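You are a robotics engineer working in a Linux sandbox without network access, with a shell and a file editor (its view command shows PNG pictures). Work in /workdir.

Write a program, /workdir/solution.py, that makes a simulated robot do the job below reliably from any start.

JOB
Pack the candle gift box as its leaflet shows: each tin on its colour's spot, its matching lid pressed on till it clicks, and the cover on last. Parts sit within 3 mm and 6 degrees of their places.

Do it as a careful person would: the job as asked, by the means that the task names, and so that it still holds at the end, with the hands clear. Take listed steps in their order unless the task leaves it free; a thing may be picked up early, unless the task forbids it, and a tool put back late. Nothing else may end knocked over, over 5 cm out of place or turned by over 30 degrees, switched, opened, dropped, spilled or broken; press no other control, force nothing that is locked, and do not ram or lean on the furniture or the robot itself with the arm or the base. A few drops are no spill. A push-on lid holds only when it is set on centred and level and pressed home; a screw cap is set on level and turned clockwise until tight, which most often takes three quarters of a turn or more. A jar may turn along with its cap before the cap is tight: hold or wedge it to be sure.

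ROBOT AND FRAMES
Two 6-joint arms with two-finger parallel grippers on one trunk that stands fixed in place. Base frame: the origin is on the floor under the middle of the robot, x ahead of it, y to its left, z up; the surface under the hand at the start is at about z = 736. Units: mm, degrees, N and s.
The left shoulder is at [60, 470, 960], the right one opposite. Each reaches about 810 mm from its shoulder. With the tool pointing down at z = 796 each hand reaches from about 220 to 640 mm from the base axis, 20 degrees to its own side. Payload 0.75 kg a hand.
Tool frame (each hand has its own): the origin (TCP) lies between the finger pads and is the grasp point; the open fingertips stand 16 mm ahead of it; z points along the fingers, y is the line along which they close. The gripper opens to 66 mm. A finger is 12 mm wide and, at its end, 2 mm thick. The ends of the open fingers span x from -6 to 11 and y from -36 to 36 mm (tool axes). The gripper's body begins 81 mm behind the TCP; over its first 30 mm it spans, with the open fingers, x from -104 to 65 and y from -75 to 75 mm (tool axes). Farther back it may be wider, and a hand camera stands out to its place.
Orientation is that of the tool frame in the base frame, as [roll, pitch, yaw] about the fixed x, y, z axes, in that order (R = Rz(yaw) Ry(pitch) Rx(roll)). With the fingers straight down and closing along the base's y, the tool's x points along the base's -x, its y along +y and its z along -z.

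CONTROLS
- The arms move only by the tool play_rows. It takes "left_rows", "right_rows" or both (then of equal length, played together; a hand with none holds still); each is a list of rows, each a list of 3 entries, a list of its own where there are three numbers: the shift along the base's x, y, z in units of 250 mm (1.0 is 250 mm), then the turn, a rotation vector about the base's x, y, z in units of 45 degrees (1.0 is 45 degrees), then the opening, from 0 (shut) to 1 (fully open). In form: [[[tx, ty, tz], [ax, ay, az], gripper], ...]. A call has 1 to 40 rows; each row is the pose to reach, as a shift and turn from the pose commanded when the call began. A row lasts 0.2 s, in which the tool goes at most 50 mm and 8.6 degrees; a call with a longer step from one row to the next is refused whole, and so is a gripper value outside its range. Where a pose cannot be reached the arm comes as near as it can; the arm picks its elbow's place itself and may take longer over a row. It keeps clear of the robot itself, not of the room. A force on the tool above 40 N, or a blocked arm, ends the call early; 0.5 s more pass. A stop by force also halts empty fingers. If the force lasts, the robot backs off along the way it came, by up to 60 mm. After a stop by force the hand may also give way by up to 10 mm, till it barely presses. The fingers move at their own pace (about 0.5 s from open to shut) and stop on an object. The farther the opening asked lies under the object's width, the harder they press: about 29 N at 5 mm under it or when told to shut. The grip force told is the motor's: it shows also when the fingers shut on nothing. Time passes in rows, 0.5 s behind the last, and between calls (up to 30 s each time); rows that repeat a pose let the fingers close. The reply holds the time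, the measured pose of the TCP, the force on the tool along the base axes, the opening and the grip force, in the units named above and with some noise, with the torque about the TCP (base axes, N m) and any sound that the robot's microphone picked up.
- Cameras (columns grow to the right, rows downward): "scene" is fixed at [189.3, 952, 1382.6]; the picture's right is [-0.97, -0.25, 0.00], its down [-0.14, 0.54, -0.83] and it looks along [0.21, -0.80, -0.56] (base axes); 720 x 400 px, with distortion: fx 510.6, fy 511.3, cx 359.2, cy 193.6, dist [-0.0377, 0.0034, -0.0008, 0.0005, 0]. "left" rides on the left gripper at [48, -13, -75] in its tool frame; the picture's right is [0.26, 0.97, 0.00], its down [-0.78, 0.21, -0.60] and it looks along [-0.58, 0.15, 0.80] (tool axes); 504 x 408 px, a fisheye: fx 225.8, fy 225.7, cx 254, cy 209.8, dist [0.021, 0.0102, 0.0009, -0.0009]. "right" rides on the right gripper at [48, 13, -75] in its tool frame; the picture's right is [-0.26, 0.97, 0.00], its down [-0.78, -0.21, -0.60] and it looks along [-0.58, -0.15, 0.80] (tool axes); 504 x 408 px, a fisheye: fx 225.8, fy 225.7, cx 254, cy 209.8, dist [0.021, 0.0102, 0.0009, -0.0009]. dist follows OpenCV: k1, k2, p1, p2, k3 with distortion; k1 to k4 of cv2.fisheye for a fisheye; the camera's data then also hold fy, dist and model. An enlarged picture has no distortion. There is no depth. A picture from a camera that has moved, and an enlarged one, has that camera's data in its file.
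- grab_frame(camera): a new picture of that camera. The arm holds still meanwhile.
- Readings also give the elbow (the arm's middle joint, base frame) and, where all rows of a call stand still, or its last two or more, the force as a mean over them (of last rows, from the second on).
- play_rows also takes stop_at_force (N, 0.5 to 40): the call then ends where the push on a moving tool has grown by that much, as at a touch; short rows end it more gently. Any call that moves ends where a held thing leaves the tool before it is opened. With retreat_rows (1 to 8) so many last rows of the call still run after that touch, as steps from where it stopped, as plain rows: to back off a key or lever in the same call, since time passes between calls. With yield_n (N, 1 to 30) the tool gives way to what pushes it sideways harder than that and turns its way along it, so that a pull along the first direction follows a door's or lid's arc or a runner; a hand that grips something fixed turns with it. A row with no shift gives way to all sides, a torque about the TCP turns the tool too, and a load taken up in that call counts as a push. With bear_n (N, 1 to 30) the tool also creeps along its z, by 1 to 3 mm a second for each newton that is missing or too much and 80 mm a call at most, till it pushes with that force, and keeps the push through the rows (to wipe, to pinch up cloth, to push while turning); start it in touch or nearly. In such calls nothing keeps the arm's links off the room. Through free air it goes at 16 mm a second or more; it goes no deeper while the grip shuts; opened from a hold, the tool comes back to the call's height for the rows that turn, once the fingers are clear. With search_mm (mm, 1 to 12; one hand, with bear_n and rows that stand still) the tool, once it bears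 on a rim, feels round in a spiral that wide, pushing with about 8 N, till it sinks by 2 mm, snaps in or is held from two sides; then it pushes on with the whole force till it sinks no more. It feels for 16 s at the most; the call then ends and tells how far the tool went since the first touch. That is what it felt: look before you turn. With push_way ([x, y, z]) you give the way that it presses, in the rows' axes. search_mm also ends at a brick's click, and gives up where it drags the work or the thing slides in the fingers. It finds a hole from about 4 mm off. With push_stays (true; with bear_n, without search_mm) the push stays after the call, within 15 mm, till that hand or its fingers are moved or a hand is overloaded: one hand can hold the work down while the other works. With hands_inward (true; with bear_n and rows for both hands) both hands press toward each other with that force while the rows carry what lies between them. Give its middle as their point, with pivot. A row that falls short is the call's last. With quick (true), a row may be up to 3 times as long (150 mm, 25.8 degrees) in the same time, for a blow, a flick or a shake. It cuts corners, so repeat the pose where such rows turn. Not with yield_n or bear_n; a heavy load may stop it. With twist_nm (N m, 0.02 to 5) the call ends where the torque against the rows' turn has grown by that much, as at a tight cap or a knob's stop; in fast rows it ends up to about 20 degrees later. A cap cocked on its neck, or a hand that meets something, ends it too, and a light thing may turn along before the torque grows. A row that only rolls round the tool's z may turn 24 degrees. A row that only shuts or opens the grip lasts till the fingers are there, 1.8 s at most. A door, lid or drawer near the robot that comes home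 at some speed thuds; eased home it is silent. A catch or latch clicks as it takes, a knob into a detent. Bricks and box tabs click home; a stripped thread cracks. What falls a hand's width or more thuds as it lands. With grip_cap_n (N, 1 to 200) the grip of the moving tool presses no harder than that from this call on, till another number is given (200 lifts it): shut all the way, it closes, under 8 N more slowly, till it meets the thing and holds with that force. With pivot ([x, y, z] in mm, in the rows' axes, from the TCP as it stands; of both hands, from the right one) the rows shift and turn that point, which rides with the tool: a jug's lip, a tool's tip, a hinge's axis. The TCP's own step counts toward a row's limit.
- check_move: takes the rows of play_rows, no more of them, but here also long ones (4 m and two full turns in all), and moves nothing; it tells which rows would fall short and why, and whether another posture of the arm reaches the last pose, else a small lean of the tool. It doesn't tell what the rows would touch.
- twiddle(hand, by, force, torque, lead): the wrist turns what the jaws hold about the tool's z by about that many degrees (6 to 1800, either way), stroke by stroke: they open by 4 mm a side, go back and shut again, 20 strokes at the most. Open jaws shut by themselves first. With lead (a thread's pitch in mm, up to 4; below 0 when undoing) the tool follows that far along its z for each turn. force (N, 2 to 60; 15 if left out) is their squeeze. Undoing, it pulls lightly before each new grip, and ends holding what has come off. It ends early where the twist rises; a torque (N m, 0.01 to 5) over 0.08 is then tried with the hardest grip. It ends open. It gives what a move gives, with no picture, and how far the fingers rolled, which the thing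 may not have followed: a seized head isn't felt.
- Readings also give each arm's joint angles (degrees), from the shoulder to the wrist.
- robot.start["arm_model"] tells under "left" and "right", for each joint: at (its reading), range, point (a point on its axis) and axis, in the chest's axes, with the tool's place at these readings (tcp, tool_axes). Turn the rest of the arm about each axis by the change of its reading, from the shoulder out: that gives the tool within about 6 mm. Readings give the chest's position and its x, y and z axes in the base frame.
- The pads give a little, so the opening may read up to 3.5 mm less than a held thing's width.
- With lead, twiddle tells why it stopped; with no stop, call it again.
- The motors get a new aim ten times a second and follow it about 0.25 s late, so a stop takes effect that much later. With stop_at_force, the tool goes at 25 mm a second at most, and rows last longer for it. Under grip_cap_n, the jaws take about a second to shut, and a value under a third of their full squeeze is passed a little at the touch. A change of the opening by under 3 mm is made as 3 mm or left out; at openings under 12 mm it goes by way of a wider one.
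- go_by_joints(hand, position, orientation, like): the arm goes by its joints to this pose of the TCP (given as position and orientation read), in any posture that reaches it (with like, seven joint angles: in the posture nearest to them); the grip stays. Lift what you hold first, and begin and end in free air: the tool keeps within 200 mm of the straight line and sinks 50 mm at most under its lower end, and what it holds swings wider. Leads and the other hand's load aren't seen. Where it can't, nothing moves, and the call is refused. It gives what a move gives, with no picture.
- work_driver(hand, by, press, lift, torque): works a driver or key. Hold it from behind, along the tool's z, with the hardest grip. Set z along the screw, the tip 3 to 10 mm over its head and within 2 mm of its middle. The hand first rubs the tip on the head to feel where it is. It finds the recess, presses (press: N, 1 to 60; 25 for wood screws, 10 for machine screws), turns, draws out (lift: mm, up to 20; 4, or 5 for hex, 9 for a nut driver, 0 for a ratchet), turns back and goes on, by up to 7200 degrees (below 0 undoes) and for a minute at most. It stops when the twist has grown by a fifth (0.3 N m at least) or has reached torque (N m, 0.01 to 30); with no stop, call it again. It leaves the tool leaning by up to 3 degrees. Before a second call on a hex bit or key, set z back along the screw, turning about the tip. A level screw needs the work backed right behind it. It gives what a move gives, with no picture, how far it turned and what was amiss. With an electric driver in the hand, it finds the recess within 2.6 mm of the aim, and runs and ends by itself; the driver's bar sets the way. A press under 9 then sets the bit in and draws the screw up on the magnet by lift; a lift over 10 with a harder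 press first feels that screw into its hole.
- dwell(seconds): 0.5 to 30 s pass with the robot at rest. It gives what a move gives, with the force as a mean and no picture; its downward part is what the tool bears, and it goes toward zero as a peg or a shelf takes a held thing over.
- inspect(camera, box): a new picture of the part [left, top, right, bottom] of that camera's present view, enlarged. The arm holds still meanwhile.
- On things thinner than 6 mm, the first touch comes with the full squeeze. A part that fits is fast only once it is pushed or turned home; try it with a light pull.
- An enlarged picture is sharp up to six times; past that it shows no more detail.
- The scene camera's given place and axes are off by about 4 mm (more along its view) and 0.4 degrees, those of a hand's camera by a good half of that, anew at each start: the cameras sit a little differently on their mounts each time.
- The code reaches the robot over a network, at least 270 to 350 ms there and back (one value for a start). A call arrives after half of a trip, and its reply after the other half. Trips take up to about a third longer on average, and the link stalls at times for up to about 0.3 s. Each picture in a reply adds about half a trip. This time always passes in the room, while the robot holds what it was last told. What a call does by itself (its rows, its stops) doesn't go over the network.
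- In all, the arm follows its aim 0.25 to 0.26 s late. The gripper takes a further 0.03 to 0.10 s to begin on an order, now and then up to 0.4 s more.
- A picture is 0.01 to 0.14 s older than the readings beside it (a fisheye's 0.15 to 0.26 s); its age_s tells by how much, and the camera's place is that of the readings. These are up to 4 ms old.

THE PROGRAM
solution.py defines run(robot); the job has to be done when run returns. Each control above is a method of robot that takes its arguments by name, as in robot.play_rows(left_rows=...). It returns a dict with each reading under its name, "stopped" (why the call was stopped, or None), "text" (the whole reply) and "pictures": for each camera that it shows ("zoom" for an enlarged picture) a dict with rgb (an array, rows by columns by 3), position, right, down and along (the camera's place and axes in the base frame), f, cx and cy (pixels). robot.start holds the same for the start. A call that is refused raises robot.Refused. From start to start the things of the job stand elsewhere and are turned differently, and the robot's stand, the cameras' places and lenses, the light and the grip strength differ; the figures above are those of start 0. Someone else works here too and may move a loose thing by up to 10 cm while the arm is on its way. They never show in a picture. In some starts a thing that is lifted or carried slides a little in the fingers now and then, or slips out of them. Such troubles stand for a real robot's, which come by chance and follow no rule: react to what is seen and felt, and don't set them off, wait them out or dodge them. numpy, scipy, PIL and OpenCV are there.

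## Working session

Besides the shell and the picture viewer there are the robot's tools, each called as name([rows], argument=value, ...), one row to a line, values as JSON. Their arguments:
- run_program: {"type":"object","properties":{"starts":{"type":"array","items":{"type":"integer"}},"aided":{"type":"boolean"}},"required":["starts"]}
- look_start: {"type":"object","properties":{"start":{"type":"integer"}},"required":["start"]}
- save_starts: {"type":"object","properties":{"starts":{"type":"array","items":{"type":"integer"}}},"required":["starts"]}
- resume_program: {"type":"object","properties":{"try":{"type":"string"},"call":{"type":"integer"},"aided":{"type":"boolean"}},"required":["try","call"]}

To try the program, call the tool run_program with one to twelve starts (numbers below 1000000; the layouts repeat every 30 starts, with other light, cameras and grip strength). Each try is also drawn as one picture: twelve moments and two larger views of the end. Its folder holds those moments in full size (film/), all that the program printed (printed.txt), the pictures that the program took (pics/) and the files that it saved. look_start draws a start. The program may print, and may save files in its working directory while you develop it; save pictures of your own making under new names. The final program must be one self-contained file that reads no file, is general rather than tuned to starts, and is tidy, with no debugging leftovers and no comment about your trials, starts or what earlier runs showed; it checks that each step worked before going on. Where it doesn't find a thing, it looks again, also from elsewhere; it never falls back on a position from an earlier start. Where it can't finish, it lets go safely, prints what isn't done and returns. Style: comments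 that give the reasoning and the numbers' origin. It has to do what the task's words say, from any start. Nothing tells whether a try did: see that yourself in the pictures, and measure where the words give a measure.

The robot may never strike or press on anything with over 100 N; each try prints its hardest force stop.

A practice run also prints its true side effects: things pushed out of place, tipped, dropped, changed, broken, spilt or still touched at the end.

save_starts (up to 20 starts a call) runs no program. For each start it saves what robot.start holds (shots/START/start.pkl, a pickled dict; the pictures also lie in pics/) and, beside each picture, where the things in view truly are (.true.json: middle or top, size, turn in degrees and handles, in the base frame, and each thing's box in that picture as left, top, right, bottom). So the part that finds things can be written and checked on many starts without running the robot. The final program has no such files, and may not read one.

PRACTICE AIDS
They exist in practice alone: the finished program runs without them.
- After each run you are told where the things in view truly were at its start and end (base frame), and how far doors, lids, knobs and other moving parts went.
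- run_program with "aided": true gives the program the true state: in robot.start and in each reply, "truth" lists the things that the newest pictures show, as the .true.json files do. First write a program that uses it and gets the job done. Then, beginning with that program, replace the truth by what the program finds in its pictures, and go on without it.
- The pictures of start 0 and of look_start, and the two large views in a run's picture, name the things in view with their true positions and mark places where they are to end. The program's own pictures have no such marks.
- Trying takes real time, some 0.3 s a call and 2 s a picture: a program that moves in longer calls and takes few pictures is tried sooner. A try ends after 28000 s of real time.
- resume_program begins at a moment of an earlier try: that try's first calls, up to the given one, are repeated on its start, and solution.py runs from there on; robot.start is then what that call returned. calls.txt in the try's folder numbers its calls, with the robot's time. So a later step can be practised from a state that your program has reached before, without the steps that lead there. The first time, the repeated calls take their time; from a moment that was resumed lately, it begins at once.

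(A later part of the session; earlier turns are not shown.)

run_program(starts=[854992,388406,662621,142092,918588,835547,713064,34889,702237,752500,344773,903203])

```text
start 854992: the program ran to its end; ended at 1302 s after 663 calls; force stops 0; side effects: none; picture: runs/050_start854992/film.png
truly, at the start (base frame, mm): teal gift box middle [457.0, 154.0, 751.0], turned -86.0 degrees; long divider middle [378.0, 396.0, 754.0], turned -93.0 degrees; short divider middle [342.0, 398.0, 754.0], turned -93.0 degrees; short divider middle [306.0, 400.0, 754.0], turned -93.0 degrees; purple candle tin middle [555.0, -113.0, 756.0], turned -133.0 degrees; pink candle tin middle [383.0, -188.0, 756.0], turned -116.0 degrees; yellow candle tin middle [572.0, -204.0, 756.0], turned -113.0 degrees; green candle tin middle [471.0, -109.0, 756.0], turned -82.0 degrees; blue candle tin middle [520.0, -19.0, 756.0], turned -64.0 degrees; orange candle tin middle [467.0, -193.0, 756.0], turned -48.0 degrees; long matchbox middle [337.0, 215.0, 756.0], turned -74.0 degrees; teal box cover middle [497.0, 400.0, 763.0], turned -91.0 degrees; purple tin lid middle [302.0, -16.0, 742.0], turned -100.0 degrees; pink tin lid middle [383.0, -104.0, 742.0], turned -79.0 degrees; yellow tin lid middle [303.0, -180.0, 742.0], turned -94.0 degrees; green tin lid middle [297.0, 90.0, 742.0], turned -106.0 degrees
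truly, at the end (base frame, mm): teal gift box middle [458.0, 151.0, 751.0], turned -86.0 degrees; teal box cover middle [457.0, 151.0, 778.0], turned -86.0 degrees; red tip plug middle [271.0, -412.0, 746.0], turned -93.0 degrees; red tip plug middle [348.0, -416.0, 746.0], turned -93.0 degrees; brass wing nut middle [249.0, -549.0, 745.0], turned -81.0 degrees; mould tube middle [274.0, -333.0, 770.0], turned -93.0 degrees; divider rack middle [338.0, 398.0, 741.0], turned -92.0 degrees; blue candle middle [296.0, 632.0, 795.0], turned -93.0 degrees; yellow candle middle [342.0, 630.0, 795.0], turned -93.0 degrees; mould tube middle [352.0, -337.0, 770.0], turned -93.0 degrees; red candle middle [250.0, 634.0, 795.0], turned -93.0 degrees; green candle middle [204.0, 636.0, 795.0], turned -93.0 degrees; red tip plug middle [426.0, -420.0, 746.0], turned -93.0 degrees; mould stand middle [335.0, -624.0, 791.0], turned -93.0 degrees; mould tube middle [430.0, -341.0, 770.0], turned -93.0 degrees; candle rack middle [299.0, 660.0, 745.0], turned -93.0 degrees
The gift box is packed.

start 388406: the program ran to its end; ended at 1586 s after 843 calls; force stops 0; side effects: none; picture: runs/050_start388406/film.png
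truly, at the start (base frame, mm): teal gift box middle [502.0, 155.0, 756.0], turned -93.0 degrees; long divider middle [408.0, 410.0, 758.0], turned -91.0 degrees; short divider middle [372.0, 410.0, 758.0], turned -91.0 degrees; short divider middle [336.0, 411.0, 758.0], turned -91.0 degrees; purple candle tin middle [558.0, -120.0, 760.0], turned -131.0 degrees; pink candle tin middle [380.0, -199.0, 760.0], turned -117.0 degrees; yellow candle tin middle [568.0, -203.0, 760.0], turned -94.0 degrees; green candle tin middle [469.0, -121.0, 760.0], turned -83.0 degrees; blue candle tin middle [493.0, -28.0, 760.0], turned -73.0 degrees; orange candle tin middle [479.0, -209.0, 760.0], turned -52.0 degrees; long matchbox middle [382.0, 189.0, 760.0], turned -100.0 degrees; teal box cover middle [520.0, 391.0, 768.0], turned -94.0 degrees; purple tin lid middle [294.0, -25.0, 746.0], turned -77.0 degrees; pink tin lid middle [372.0, -100.0, 746.0], turned -94.0 degrees; yellow tin lid middle [278.0, -184.0, 746.0], turned -93.0 degrees; green tin lid middle [301.0, 71.0, 746.0], turned -80.0 degrees
truly, at the end (base frame, mm): teal gift box middle [502.0, 155.0, 756.0], turned -93.0 degrees; teal box cover middle [502.0, 154.0, 783.0], turned -93.0 degrees; red tip plug middle [263.0, -420.0, 750.0], turned -94.0 degrees; red tip plug middle [341.0, -426.0, 750.0], turned -94.0 degrees; mould tube middle [269.0, -341.0, 774.0], turned -94.0 degrees; mould tube middle [346.0, -347.0, 774.0], turned -94.0 degrees; blue candle middle [310.0, 623.0, 799.0], turned -94.0 degrees; red candle middle [264.0, 626.0, 799.0], turned -94.0 degrees; yellow candle middle [356.0, 620.0, 799.0], turned -94.0 degrees; brass wing nut middle [239.0, -557.0, 750.0], turned -82.0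 degrees; divider rack middle [369.0, 411.0, 746.0], turned -91.0 degrees; green candle middle [218.0, 629.0, 799.0], turned -94.0 degrees; red tip plug middle [419.0, -431.0, 750.0], turned -94.0 degrees; mould tube middle [424.0, -352.0, 774.0], turned -94.0 degrees; mould stand middle [324.0, -633.0, 796.0], turned -94.0 degrees; candle rack middle [313.0, 651.0, 749.0], turned -94.0 degrees
Setback: the orange tin is not where it was
The gift box is packed.

start 662621: the program ran to its end; ended at 2523 s after 1286 calls; force stops 0; side effects: none; picture: runs/050_start662621/film.png
truly, at the start (base frame, mm): teal gift box middle [552.0, 143.0, 749.0], turned -87.0 degrees; long divider middle [487.0, 384.0, 751.0], turned -96.0 degrees; short divider middle [451.0, 387.0, 751.0], turned -96.0 degrees; short divider middle [415.0, 391.0, 751.0], turned -96.0 degrees; purple candle tin middle [619.0, -134.0, 753.0], turned -142.0 degrees; pink candle tin middle [436.0, -198.0, 753.0], turned -118.0 degrees; yellow candle tin middle [724.0, -182.0, 753.0], turned -77.0 degrees; green candle tin middle [528.0, -123.0, 753.0], turned -84.0 degrees; blue candle tin middle [536.0, -39.0, 753.0], turned -67.0 degrees; orange candle tin middle [520.0, -206.0, 753.0], turned -50.0 degrees; long matchbox middle [391.0, 165.0, 753.0], turned -68.0 degrees; teal box cover middle [592.0, 388.0, 761.0], turned -95.0 degrees; purple tin lid middle [365.0, -29.0, 739.0], turned -103.0 degrees; pink tin lid middle [450.0, -114.0, 739.0], turned -102.0 degrees; yellow tin lid middle [334.0, -193.0, 739.0], turned -93.0 degrees; green tin lid middle [411.0, 51.0, 739.0], turned -79.0 degrees
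truly, at the end (base frame, mm): teal gift box middle [560.0, 140.0, 749.0], turned -88.0 degrees; long divider middle [560.0, 153.0, 749.0], turned -88.0 degrees; short divider middle [561.0, 123.0, 749.0], turned 2.0 degrees; short divider middle [558.0, 184.0, 749.0], turned 2.0 degrees; purple candle tin middle [589.0, 215.0, 756.0], turned -114.0 degrees; pink candle tin middle [593.0, 154.0, 756.0], turned -100.0 degrees; yellow candle tin middle [592.0, 95.0, 756.0], turned -65.0 degrees; green candle tin middle [527.0, 212.0, 756.0], turned -55.0 degrees; blue candle tin middle [529.0, 152.0, 756.0], turned -52.0 degrees; orange candle tin middle [531.0, 92.0, 756.0], turned -52.0 degrees; long matchbox middle [391.0, 165.0, 753.0], turned -68.0 degrees; teal box cover middle [592.0, 388.0, 761.0], turned -95.0 degrees; purple tin lid middle [365.0, -29.0, 739.0], turned -103.0 degrees; pink tin lid middle [376.0, 33.0, 739.0], turned 99.0 degrees; yellow tin lid middle [592.0, 95.0, 772.0], turned -47.0 degrees; green tin lid middle [527.0, 212.0, 772.0], turned -93.0 degrees
Setback: the pink lid is not where it was
Setback: the pink lid does not go in
Setback: the pink lid does not go in
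Setback: the pink lid does not go in
Setback: the pink lid does not go in
Setback: the pink lid does not go in
Setback: the pink lid does not go in
Setback: the pink lid does not go in
Not done: pink tin, pink lid, purple lid, matchbox, cover

start 142092: the program ran to its end; ended at 2178 s after 976 calls; force stops 0; side effects: none; picture: runs/050_start142092/film.png
truly, at the start (base frame, mm): teal gift box middle [463.0, 197.0, 756.0], turned -90.0 degrees; long divider middle [335.0, 400.0, 758.0], turned -93.0 degrees; short divider middle [299.0, 402.0, 758.0], turned -93.0 degrees; short divider middle [263.0, 403.0, 758.0], turned -93.0 degrees; purple candle tin middle [598.0, -77.0, 760.0], turned -116.0 degrees; pink candle tin middle [390.0, -156.0, 760.0], turned -117.0 degrees; yellow candle tin middle [655.0, -165.0, 760.0], turned -92.0 degrees; green candle tin middle [486.0, -77.0, 760.0], turned -85.0 degrees; blue candle tin middle [487.0, 20.0, 760.0], turned -59.0 degrees; orange candle tin middle [491.0, -158.0, 760.0], turned -44.0 degrees; long matchbox middle [341.0, 206.0, 760.0], turned -106.0 degrees; teal box cover middle [442.0, 433.0, 768.0], turned -90.0 degrees; purple tin lid middle [295.0, 9.0, 746.0], turned -86.0 degrees; pink tin lid middle [412.0, -62.0, 746.0], turned -90.0 degrees; yellow tin lid middle [312.0, -161.0, 746.0], turned -92.0 degrees; green tin lid middle [338.0, 98.0, 746.0], turned -92.0 degrees
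truly, at the end (base frame, mm): teal gift box middle [464.0, 196.0, 756.0], turned -90.0 degrees; teal box cover middle [463.0, 194.0, 783.0], turned -89.0 degrees; brass wing nut middle [283.0, -529.0, 750.0], turned -77.0 degrees; red tip plug middle [296.0, -391.0, 750.0], turned -89.0 degrees; divider rack middle [299.0, 402.0, 746.0], turned -93.0 degrees; red tip plug middle [374.0, -389.0, 750.0], turned -89.0 degrees; mould tube middle [295.0, -312.0, 774.0], turned -89.0 degrees; mould tube middle [372.0, -310.0, 774.0], turned -89.0 degrees; mould stand middle [374.0, -597.0, 796.0], turned -89.0 degrees; red tip plug middle [452.0, -388.0, 750.0], turned -89.0 degrees; mould tube middle [450.0, -309.0, 774.0], turned -89.0 degrees; pouring plate middle [499.0, -595.0, 756.0], turned -89.0 degrees; plate rest middle [499.0, -595.0, 745.0], turned -89.0 degrees; red tip plug middle [530.0, -387.0, 750.0], turned -89.0 degrees; mould tube middle [528.0, -308.0, 774.0], turned -89.0 degrees; mould leaflet middle [678.0, -592.0, 872.0], turned -89.0 degrees
Setback: stopped in row 8 (left hand): the held thing left the tool
Setback: the blue tin is nowhere to be seen
Setback: stopped in row 5 (left hand): the held thing left the tool
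The gift box is packed.

start 918588: the program ran to its end; ended at 1450 s after 740 calls; force stops 0; side effects: none; picture: runs/050_start918588/film.png
truly, at the start (base frame, mm): teal gift box middle [510.0, 138.0, 755.0], turned -103.0 degrees; long divider middle [448.0, 389.0, 758.0], turned -97.0 degrees; short divider middle [413.0, 394.0, 758.0], turned -97.0 degrees; short divider middle [377.0, 398.0, 758.0], turned -97.0 degrees; purple candle tin middle [631.0, -150.0, 759.0], turned -114.0 degrees; pink candle tin middle [389.0, -203.0, 759.0], turned -119.0 degrees; yellow candle tin middle [556.0, -219.0, 759.0], turned -102.0 degrees; green candle tin middle [490.0, -122.0, 759.0], turned -95.0 degrees; blue candle tin middle [507.0, -38.0, 759.0], turned -64.0 degrees; orange candle tin middle [472.0, -211.0, 759.0], turned -51.0 degrees; long matchbox middle [331.0, 172.0, 760.0], turned -74.0 degrees; teal box cover middle [546.0, 383.0, 767.0], turned -96.0 degrees; purple tin lid middle [329.0, -21.0, 746.0], turned -120.0 degrees; pink tin lid middle [418.0, -121.0, 746.0], turned -93.0 degrees; yellow tin lid middle [298.0, -197.0, 746.0], turned -109.0 degrees; green tin lid middle [333.0, 64.0, 746.0], turned -100.0 degrees
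truly, at the end (base frame, mm): teal gift box middle [510.0, 138.0, 755.0], turned -103.0 degrees; teal box cover middle [510.0, 137.0, 782.0], turned -103.0 degrees; red tip plug middle [265.0, -420.0, 750.0], turned -96.0 degrees; red tip plug middle [343.0, -428.0, 750.0], turned -96.0 degrees; mould tube middle [273.0, -342.0, 774.0], turned -96.0 degrees; mould tube middle [351.0, -350.0, 774.0], turned -96.0 degrees; brass wing nut middle [237.0, -556.0, 749.0], turned -84.0 degrees; divider rack middle [411.0, 394.0, 745.0], turned -97.0 degrees; red tip plug middle [421.0, -436.0, 750.0], turned -96.0 degrees; mould tube middle [428.0, -357.0, 774.0], turned -96.0 degrees; mould stand middle [319.0, -635.0, 795.0], turned -96.0 degrees; red tip plug middle [498.0, -444.0, 750.0], turned -96.0 degrees; mould tube middle [506.0, -365.0, 774.0], turned -96.0 degrees; pouring plate middle [444.0, -647.0, 755.0], turned -96.0 degrees; plate rest middle [444.0, -647.0, 745.0], turned -96.0 degrees; mould leaflet middle [622.0, -665.0, 871.0], turned -96.0 degrees
Setback: the orange tin is not where it was
Setback: stopped in row 7 (right hand): the held thing left the tool
The gift box is packed.

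start 835547: the program ran to its end; ended at 1766 s after 860 calls; force stops 0; side effects: none; picture: runs/050_start835547/film.png
truly, at the start (base frame, mm): teal gift box middle [564.0, -6.0, 761.0], turned -80.0 degrees; long divider middle [493.0, 239.0, 763.0], turned -85.0 degrees; short divider middle [457.0, 236.0, 763.0], turned -85.0 degrees; short divider middle [421.0, 233.0, 763.0], turned -85.0 degrees; purple candle tin middle [709.0, -243.0, 765.0], turned -125.0 degrees; pink candle tin middle [549.0, -341.0, 765.0], turned -108.0 degrees; yellow candle tin middle [770.0, -322.0, 765.0], turned -80.0 degrees; green candle tin middle [626.0, -250.0, 765.0], turned -74.0 degrees; blue candle tin middle [618.0, -166.0, 765.0], turned -57.0 degrees; orange candle tin middle [643.0, -334.0, 765.0], turned -36.0 degrees; long matchbox middle [433.0, 58.0, 765.0], turned -87.0 degrees; teal box cover middle [597.0, 263.0, 773.0], turned -85.0 degrees; purple tin lid middle [456.0, -184.0, 751.0], turned -90.0 degrees; pink tin lid middle [533.0, -261.0, 751.0], turned -84.0 degrees; yellow tin lid middle [474.0, -361.0, 751.0], turned -85.0 degrees; green tin lid middle [430.0, -52.0, 751.0], turned -77.0 degrees
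truly, at the end (base frame, mm): teal gift box middle [553.0, 20.0, 761.0], turned -90.0 degrees; teal box cover middle [552.0, 20.0, 788.0], turned -90.0 degrees; mould tube middle [461.0, -499.0, 779.0], turned -85.0 degrees; red tip plug middle [468.0, -578.0, 755.0], turned -85.0 degrees; mould tube middle [539.0, -492.0, 779.0], turned -85.0 degrees; red tip plug middle [546.0, -571.0, 755.0], turned -85.0 degrees; divider rack middle [455.0, 236.0, 751.0], turned -85.0 degrees; brass wing nut middle [465.0, -716.0, 755.0], turned -73.0 degrees; mould tube middle [617.0, -486.0, 779.0], turned -85.0 degrees; red tip plug middle [623.0, -564.0, 755.0], turned -85.0 degrees; mould tube middle [694.0, -479.0, 779.0], turned -85.0 degrees
Setback: the pink tin is not where it was
The gift box is packed.

start 713064: the program ran to its end; ended at 1380 s after 722 calls; force stops 0; side effects: none; picture: runs/050_start713064/film.png
truly, at the start (base frame, mm): teal gift box middle [476.0, 111.0, 756.0], turned -107.0 degrees; long divider middle [419.0, 358.0, 759.0], turned -97.0 degrees; short divider middle [383.0, 363.0, 759.0], turned -97.0 degrees; short divider middle [348.0, 367.0, 759.0], turned -97.0 degrees; purple candle tin middle [543.0, -149.0, 760.0], turned -136.0 degrees; pink candle tin middle [358.0, -220.0, 760.0], turned -122.0 degrees; yellow candle tin middle [608.0, -246.0, 760.0], turned -116.0 degrees; green candle tin middle [460.0, -139.0, 760.0], turned -85.0 degrees; blue candle tin middle [469.0, -56.0, 760.0], turned -68.0 degrees; orange candle tin middle [450.0, -223.0, 760.0], turned -51.0 degrees; long matchbox middle [317.0, 175.0, 761.0], turned -86.0 degrees; teal box cover middle [524.0, 370.0, 768.0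], turned -94.0 degrees; purple tin lid middle [308.0, -36.0, 747.0], turned -88.0 degrees; pink tin lid middle [379.0, -127.0, 747.0], turned -96.0 degrees; yellow tin lid middle [275.0, -209.0, 747.0], turned -94.0 degrees; green tin lid middle [331.0, 58.0, 747.0], turned -103.0 degrees
truly, at the end (base frame, mm): teal gift box middle [476.0, 111.0, 756.0], turned -107.0 degrees; teal box cover middle [476.0, 111.0, 783.0], turned -107.0 degrees; red tip plug middle [318.0, -438.0, 751.0], turned -96.0 degrees; mould tube middle [327.0, -360.0, 775.0], turned -96.0 degrees; red tip plug middle [241.0, -429.0, 751.0], turned -96.0 degrees; mould tube middle [249.0, -351.0, 775.0], turned -96.0 degrees; red tip plug middle [396.0, -447.0, 751.0], turned -96.0 degrees; mould tube middle [404.0, -368.0, 775.0], turned -96.0 degrees; brass wing nut middle [210.0, -565.0, 750.0], turned -84.0 degrees; divider rack middle [382.0, 363.0, 746.0], turned -98.0 degrees; mould stand middle [292.0, -644.0, 796.0], turned -96.0 degrees; red tip plug middle [473.0, -456.0, 751.0], turned -96.0 degrees; mould tube middle [482.0, -377.0, 775.0], turned -96.0 degrees; pouring plate middle [416.0, -659.0, 756.0], turned -96.0 degrees; plate rest middle [416.0, -659.0, 746.0], turned -96.0 degrees; mould leaflet middle [593.0, -679.0, 872.0], turned -96.0 degrees
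Setback: the orange lid is not where it was
The gift box is packed.

start 34889: the program ran to its end; ended at 1449 s after 765 calls; force stops 0; side effects: none; picture: runs/050_start34889/film.png
truly, at the start (base frame, mm): teal gift box middle [547.0, 129.0, 755.0], turned -108.0 degrees; long divider middle [485.0, 384.0, 758.0], turned -93.0 degrees; short divider middle [449.0, 386.0, 758.0], turned -93.0 degrees; short divider middle [413.0, 388.0, 758.0], turned -93.0 degrees; purple candle tin middle [630.0, -144.0, 760.0], turned -133.0 degrees; pink candle tin middle [438.0, -214.0, 760.0], turned -115.0 degrees; yellow candle tin middle [672.0, -233.0, 760.0], turned -104.0 degrees; green candle tin middle [524.0, -130.0, 760.0], turned -87.0 degrees; blue candle tin middle [594.0, -51.0, 760.0], turned -64.0 degrees; orange candle tin middle [527.0, -216.0, 760.0], turned -51.0 degrees; long matchbox middle [418.0, 196.0, 760.0], turned -108.0 degrees; teal box cover middle [591.0, 374.0, 767.0], turned -95.0 degrees; purple tin lid middle [378.0, -29.0, 746.0], turned -98.0 degrees; pink tin lid middle [441.0, -128.0, 746.0], turned -82.0 degrees; yellow tin lid middle [346.0, -199.0, 746.0], turned -91.0 degrees; green tin lid middle [383.0, 58.0, 746.0], turned -103.0 degrees
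truly, at the end (base frame, mm): teal gift box middle [550.0, 127.0, 755.0], turned -109.0 degrees; teal box cover middle [549.0, 127.0, 782.0], turned -109.0 degrees; red tip plug middle [319.0, -425.0, 750.0], turned -96.0 degrees; mould tube middle [327.0, -346.0, 774.0], turned -96.0 degrees; brass wing nut middle [289.0, -560.0, 749.0], turned -84.0 degrees; red tip plug middle [396.0, -433.0, 750.0], turned -96.0 degrees; mould tube middle [405.0, -354.0, 774.0], turned -96.0 degrees; yellow candle middle [449.0, 612.0, 799.0], turned -96.0 degrees; divider rack middle [446.0, 386.0, 745.0], turned -93.0 degrees; red tip plug middle [474.0, -441.0, 750.0], turned -96.0 degrees; mould stand middle [371.0, -639.0, 795.0], turned -96.0 degrees; mould tube middle [482.0, -362.0, 774.0], turned -96.0 degrees; candle rack middle [407.0, 644.0, 749.0], turned -96.0 degrees; red tip plug middle [551.0, -449.0, 750.0], turned -96.0 degrees; mould tube middle [560.0, -371.0, 774.0], turned -96.0 degrees; pouring plate middle [496.0, -652.0, 755.0], turned -96.0 degrees
The gift box is packed.

start 702237: the program ran to its end; ended at 1413 s after 732 calls; force stops 0; side effects: none; picture: runs/050_start702237/film.png
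truly, at the start (base frame, mm): teal gift box middle [550.0, 137.0, 765.0], turned -91.0 degrees; long divider middle [443.0, 376.0, 768.0], turned -102.0 degrees; short divider middle [408.0, 383.0, 768.0], turned -102.0 degrees; short divider middle [373.0, 391.0, 768.0], turned -102.0 degrees; purple candle tin middle [612.0, -142.0, 769.0], turned -139.0 degrees; pink candle tin middle [422.0, -205.0, 769.0], turned -117.0 degrees; yellow candle tin middle [591.0, -223.0, 769.0], turned -102.0 degrees; green candle tin middle [517.0, -131.0, 769.0], turned -95.0 degrees; blue candle tin middle [518.0, -36.0, 769.0], turned -67.0 degrees; orange candle tin middle [507.0, -223.0, 769.0], turned -49.0 degrees; long matchbox middle [439.0, 76.0, 770.0], turned -97.0 degrees; teal box cover middle [581.0, 379.0, 777.0], turned -96.0 degrees; purple tin lid middle [339.0, -35.0, 756.0], turned -88.0 degrees; pink tin lid middle [421.0, -112.0, 756.0], turned -97.0 degrees; yellow tin lid middle [324.0, -211.0, 756.0], turned -102.0 degrees; green tin lid middle [345.0, 77.0, 756.0], turned -99.0 degrees
truly, at the end (base frame, mm): teal gift box middle [551.0, 135.0, 765.0], turned -91.0 degrees; teal box cover middle [551.0, 135.0, 792.0], turned -90.0 degrees; red tip plug middle [301.0, -425.0, 760.0], turned -96.0 degrees; mould tube middle [309.0, -346.0, 784.0], turned -96.0 degrees; red tip plug middle [379.0, -432.0, 760.0], turned -96.0 degrees; brass wing nut middle [273.0, -560.0, 759.0], turned -84.0 degrees; mould tube middle [387.0, -354.0, 784.0], turned -96.0 degrees; divider rack middle [407.0, 384.0, 755.0], turned -102.0 degrees; red tip plug middle [457.0, -440.0, 760.0], turned -96.0 degrees; mould tube middle [464.0, -361.0, 784.0], turned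 -96.0 degrees; mould stand middle [356.0, -639.0, 805.0], turned -96.0 degrees; red tip plug middle [534.0, -447.0, 760.0], turned -96.0 degrees; mould tube middle [542.0, -369.0, 784.0], turned -96.0 degrees; pouring plate middle [480.0, -651.0, 765.0], turned -96.0 degrees; plate rest middle [480.0, -651.0, 755.0], turned -96.0 degrees; mould leaflet middle [658.0, -669.0, 881.0], turned -96.0 degrees
The gift box is packed.

start 752500: the program ran to its end; ended at 266 s after 94 calls; force stops 0; side effects: none; picture: runs/050_start752500/film.png
truly, at the start (base frame, mm): teal gift box middle [704.0, -385.0, 764.0], turned -130.0 degrees; long divider middle [800.0, -149.0, 767.0], turned -127.0 degrees; short divider middle [771.0, -128.0, 767.0], turned -127.0 degrees; short divider middle [742.0, -106.0, 767.0], turned -127.0 degrees; purple candle tin middle [617.0, -688.0, 769.0], turned -156.0 degrees; pink candle tin middle [419.0, -617.0, 769.0], turned -155.0 degrees; yellow candle tin middle [545.0, -737.0, 769.0], turned -145.0 degrees; green candle tin middle [535.0, -602.0, 769.0], turned -134.0 degrees; blue candle tin middle [619.0, -571.0, 769.0], turned -95.0 degrees; orange candle tin middle [482.0, -673.0, 769.0], turned -87.0 degrees; long matchbox middle [614.0, -248.0, 769.0], turned -143.0 degrees; teal box cover middle [891.0, -236.0, 776.0], turned -132.0 degrees; purple tin lid middle [475.0, -448.0, 755.0], turned -131.0 degrees; pink tin lid middle [478.0, -560.0, 755.0], turned -131.0 degrees; yellow tin lid middle [356.0, -564.0, 755.0], turned -129.0 degrees; green tin lid middle [554.0, -365.0, 755.0], turned -155.0 degrees
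truly, at the end (base frame, mm): teal gift box middle [704.0, -385.0, 764.0], turned -130.0 degrees; long divider middle [800.0, -149.0, 767.0], turned -127.0 degrees; short divider middle [771.0, -128.0, 767.0], turned -127.0 degrees; short divider middle [742.0, -106.0, 767.0], turned -127.0 degrees; purple candle tin middle [617.0, -688.0, 769.0], turned -156.0 degrees; pink candle tin middle [419.0, -617.0, 769.0], turned -155.0 degrees; yellow candle tin middle [545.0, -737.0, 769.0], turned -145.0 degrees; green candle tin middle [535.0, -602.0, 769.0], turned -134.0 degrees; blue candle tin middle [619.0, -571.0, 769.0], turned -95.0 degrees; orange candle tin middle [482.0, -673.0, 769.0], turned -87.0 degrees; long matchbox middle [614.0, -248.0, 769.0], turned -143.0 degrees; teal box cover middle [891.0, -236.0, 776.0], turned -132.0 degrees; purple tin lid middle [475.0, -448.0, 755.0], turned -131.0 degrees; pink tin lid middle [478.0, -560.0, 755.0], turned -131.0 degrees; yellow tin lid middle [356.0, -564.0, 755.0], turned -129.0 degrees; green tin lid middle [554.0, -365.0, 755.0], turned -155.0 degrees
Setback: no arm can bring the long divider to its place
Setback: no arm can bring the long divider to its place
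Setback: no arm can bring the long divider to its place
Setback: no arm can bring the long divider to its place
Setback: no arm can bring the long divider to its place
Setback: no arm can bring the long divider to its place
Setback: no arm can bring the long divider to its place
Setback: no arm can bring the long divider to its place
Setback: no arm can bring the long divider to its place
Setback: no arm can bring the long divider to its place
Setback: no arm can bring the long divider to its place
Setback: no arm can bring the long divider to its place
Not done: long divider, first short divider, second short divider, orange tin, blue tin, green tin, yellow tin, pink tin, purple tin, orange lid, blue lid, green lid, yellow lid, pink lid, purple lid, matchbox, cover

start 344773: the program ran to its end; ended at 1720 s after 854 calls; force stops 0; side effects: none; picture: runs/050_start344773/film.png
truly, at the start (base frame, mm): teal gift box middle [553.0, 140.0, 759.0], turned -101.0 degrees; long divider middle [474.0, 364.0, 761.0], turned -98.0 degrees; short divider middle [439.0, 369.0, 761.0], turned -98.0 degrees; short divider middle [403.0, 374.0, 761.0], turned -98.0 degrees; purple candle tin middle [613.0, -142.0, 763.0], turned -136.0 degrees; pink candle tin middle [434.0, -209.0, 763.0], turned -128.0 degrees; yellow candle tin middle [702.0, -212.0, 763.0], turned -100.0 degrees; green candle tin middle [533.0, -134.0, 763.0], turned -90.0 degrees; blue candle tin middle [558.0, -33.0, 763.0], turned -77.0 degrees; orange candle tin middle [520.0, -214.0, 763.0], turned -67.0 degrees; long matchbox middle [417.0, 162.0, 763.0], turned -104.0 degrees; teal box cover middle [598.0, 376.0, 771.0], turned -96.0 degrees; purple tin lid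 middle [367.0, -40.0, 749.0], turned -101.0 degrees; pink tin lid middle [448.0, -115.0, 749.0], turned -93.0 degrees; yellow tin lid middle [348.0, -206.0, 749.0], turned -99.0 degrees; green tin lid middle [382.0, 46.0, 749.0], turned -118.0 degrees
truly, at the end (base frame, mm): teal gift box middle [555.0, 139.0, 759.0], turned -101.0 degrees; teal box cover middle [554.0, 138.0, 786.0], turned -100.0 degrees; red tip plug middle [313.0, -426.0, 754.0], turned -96.0 degrees; mould tube middle [321.0, -347.0, 777.0], turned -96.0 degrees; brass wing nut middle [284.0, -561.0, 753.0], turned -84.0 degrees; red tip plug middle [391.0, -434.0, 754.0], turned -96.0 degrees; mould tube middle [399.0, -355.0, 777.0], turned -96.0 degrees; red tip plug middle [468.0, -442.0, 754.0], turned -96.0 degrees; divider rack middle [437.0, 369.0, 749.0], turned -97.0 degrees; mould stand middle [366.0, -640.0, 799.0], turned -96.0 degrees; mould tube middle [476.0, -363.0, 777.0], turned -96.0 degrees; candle rack middle [399.0, 643.0, 752.0], turned -96.0 degrees; red tip plug middle [546.0, -450.0, 754.0], turned -96.0 degrees; mould tube middle [554.0, -371.0, 777.0], turned -96.0 degrees; pouring plate middle [491.0, -653.0, 759.0], turned -96.0 degrees; plate rest middle [491.0, -653.0, 748.0], turned -96.0 degrees
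Setback: the yellow tin is not where it was
Setback: stopped in row 7 (left hand): the held thing left the tool
The gift box is packed.

start 903203: the program ran to its end; ended at 1533 s after 772 calls; force stops 0; side effects: none; picture: runs/050_start903203/film.png
truly, at the start (base frame, mm): teal gift box middle [520.0, 174.0, 758.0], turned -90.0 degrees; long divider middle [443.0, 445.0, 760.0], turned -86.0 degrees; short divider middle [407.0, 442.0, 760.0], turned -86.0 degrees; short divider middle [371.0, 440.0, 760.0], turned -86.0 degrees; purple candle tin middle [633.0, -80.0, 762.0], turned -131.0 degrees; pink candle tin middle [463.0, -160.0, 762.0], turned -114.0 degrees; yellow candle tin middle [720.0, -135.0, 762.0], turned -106.0 degrees; green candle tin middle [542.0, -83.0, 762.0], turned -90.0 degrees; blue candle tin middle [550.0, 6.0, 762.0], turned -63.0 degrees; orange candle tin middle [575.0, -166.0, 762.0], turned -47.0 degrees; long matchbox middle [366.0, 225.0, 762.0], turned -71.0 degrees; teal box cover middle [573.0, 435.0, 770.0], turned -92.0 degrees; purple tin lid middle [369.0, 5.0, 748.0], turned -110.0 degrees; pink tin lid middle [466.0, -76.0, 748.0], turned -82.0 degrees; yellow tin lid middle [352.0, -145.0, 748.0], turned -93.0 degrees; green tin lid middle [382.0, 95.0, 748.0], turned -107.0 degrees
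truly, at the end (base frame, mm): teal gift box middle [522.0, 175.0, 758.0], turned -90.0 degrees; teal box cover middle [523.0, 174.0, 785.0], turned -90.0 degrees; brass wing nut middle [339.0, -525.0, 752.0], turned -79.0 degrees; red tip plug middle [357.0, -387.0, 752.0], turned -91.0 degrees; divider rack middle [405.0, 442.0, 748.0], turned -86.0 degrees; red candle middle [307.0, 658.0, 801.0], turned -91.0 degrees; mould tube middle [359.0, -308.0, 776.0], turned -91.0 degrees; green candle middle [261.0, 659.0, 801.0], turned -91.0 degrees; blue candle middle [353.0, 657.0, 801.0], turned -91.0 degrees; red tip plug middle [435.0, -389.0, 752.0], turned -91.0 degrees; yellow candle middle [399.0, 656.0, 801.0], turned -91.0 degrees; mould stand middle [427.0, -596.0, 798.0], turned -91.0 degrees; mould tube middle [437.0, -310.0, 776.0], turned -91.0 degrees; candle rack middle [355.0, 685.0, 751.0], turned -91.0 degrees; red tip plug middle [513.0, -390.0, 752.0], turned -91.0 degrees; brass candle cup middle [309.0, 714.0, 762.0], turned -91.0 degrees
Setback: stopped in row 7 (right hand): the held thing left the tool
The gift box is packed.
```

```bash
cd /workdir && ls && ls runs | tail -20
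```

```text
build.py
cal.py
dev.py
devtail.py
ed.py
ev.py
exp_fall.py
exp_uncover.py
exp_unwind.py
fal.py
jt.py
lib.py
low.py
mb.py
meas.py
mont.py
n.sh
old
ov.py
pics
pl.py
pl2.py
pl3.py
pl4.py
pre.py
rp.py
rp2.py
rr.py
runs
shots
sl.py
solution.py
sq.sh
src
st.py
st2.py
start0
tmp
tr.py
tt.py
why.py
048_start670
049_start109
049_start220
049_start601
049_start642
049_start650
049_start670
049_start710
050_start142092
050_start344773
050_start34889
050_start388406
050_start662621
050_start702237
050_start713064
050_start752500
050_start835547
050_start854992
050_start903203
050_start918588
```

```bash
cd /workdir && ls runs/050_start662621 && cat runs/050_start662621/printed.txt && wc -l src/*
```

```text
calls.txt
film
film.png
pics
printed.txt
solution.py
Setback: the pink lid is not where it was
Setback: the pink lid does not go in
Setback: the pink lid does not go in
Setback: the pink lid does not go in
Setback: the pink lid does not go in
Setback: the pink lid does not go in
Setback: the pink lid does not go in
Setback: the pink lid does not go in
Not done: pink tin, pink lid, purple lid, matchbox, cover
    33 src/00_head.py
   120 src/10_geom.py
    96 src/20_solids.py
   177 src/30_things.py
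   283 src/40_world.py
   352 src/50_arm.py
   182 src/60_sight.py
   293 src/65_scene.py
   347 src/70_plan.py
   358 src/80_job.py
   264 src/90_run.py
  2505 total
```

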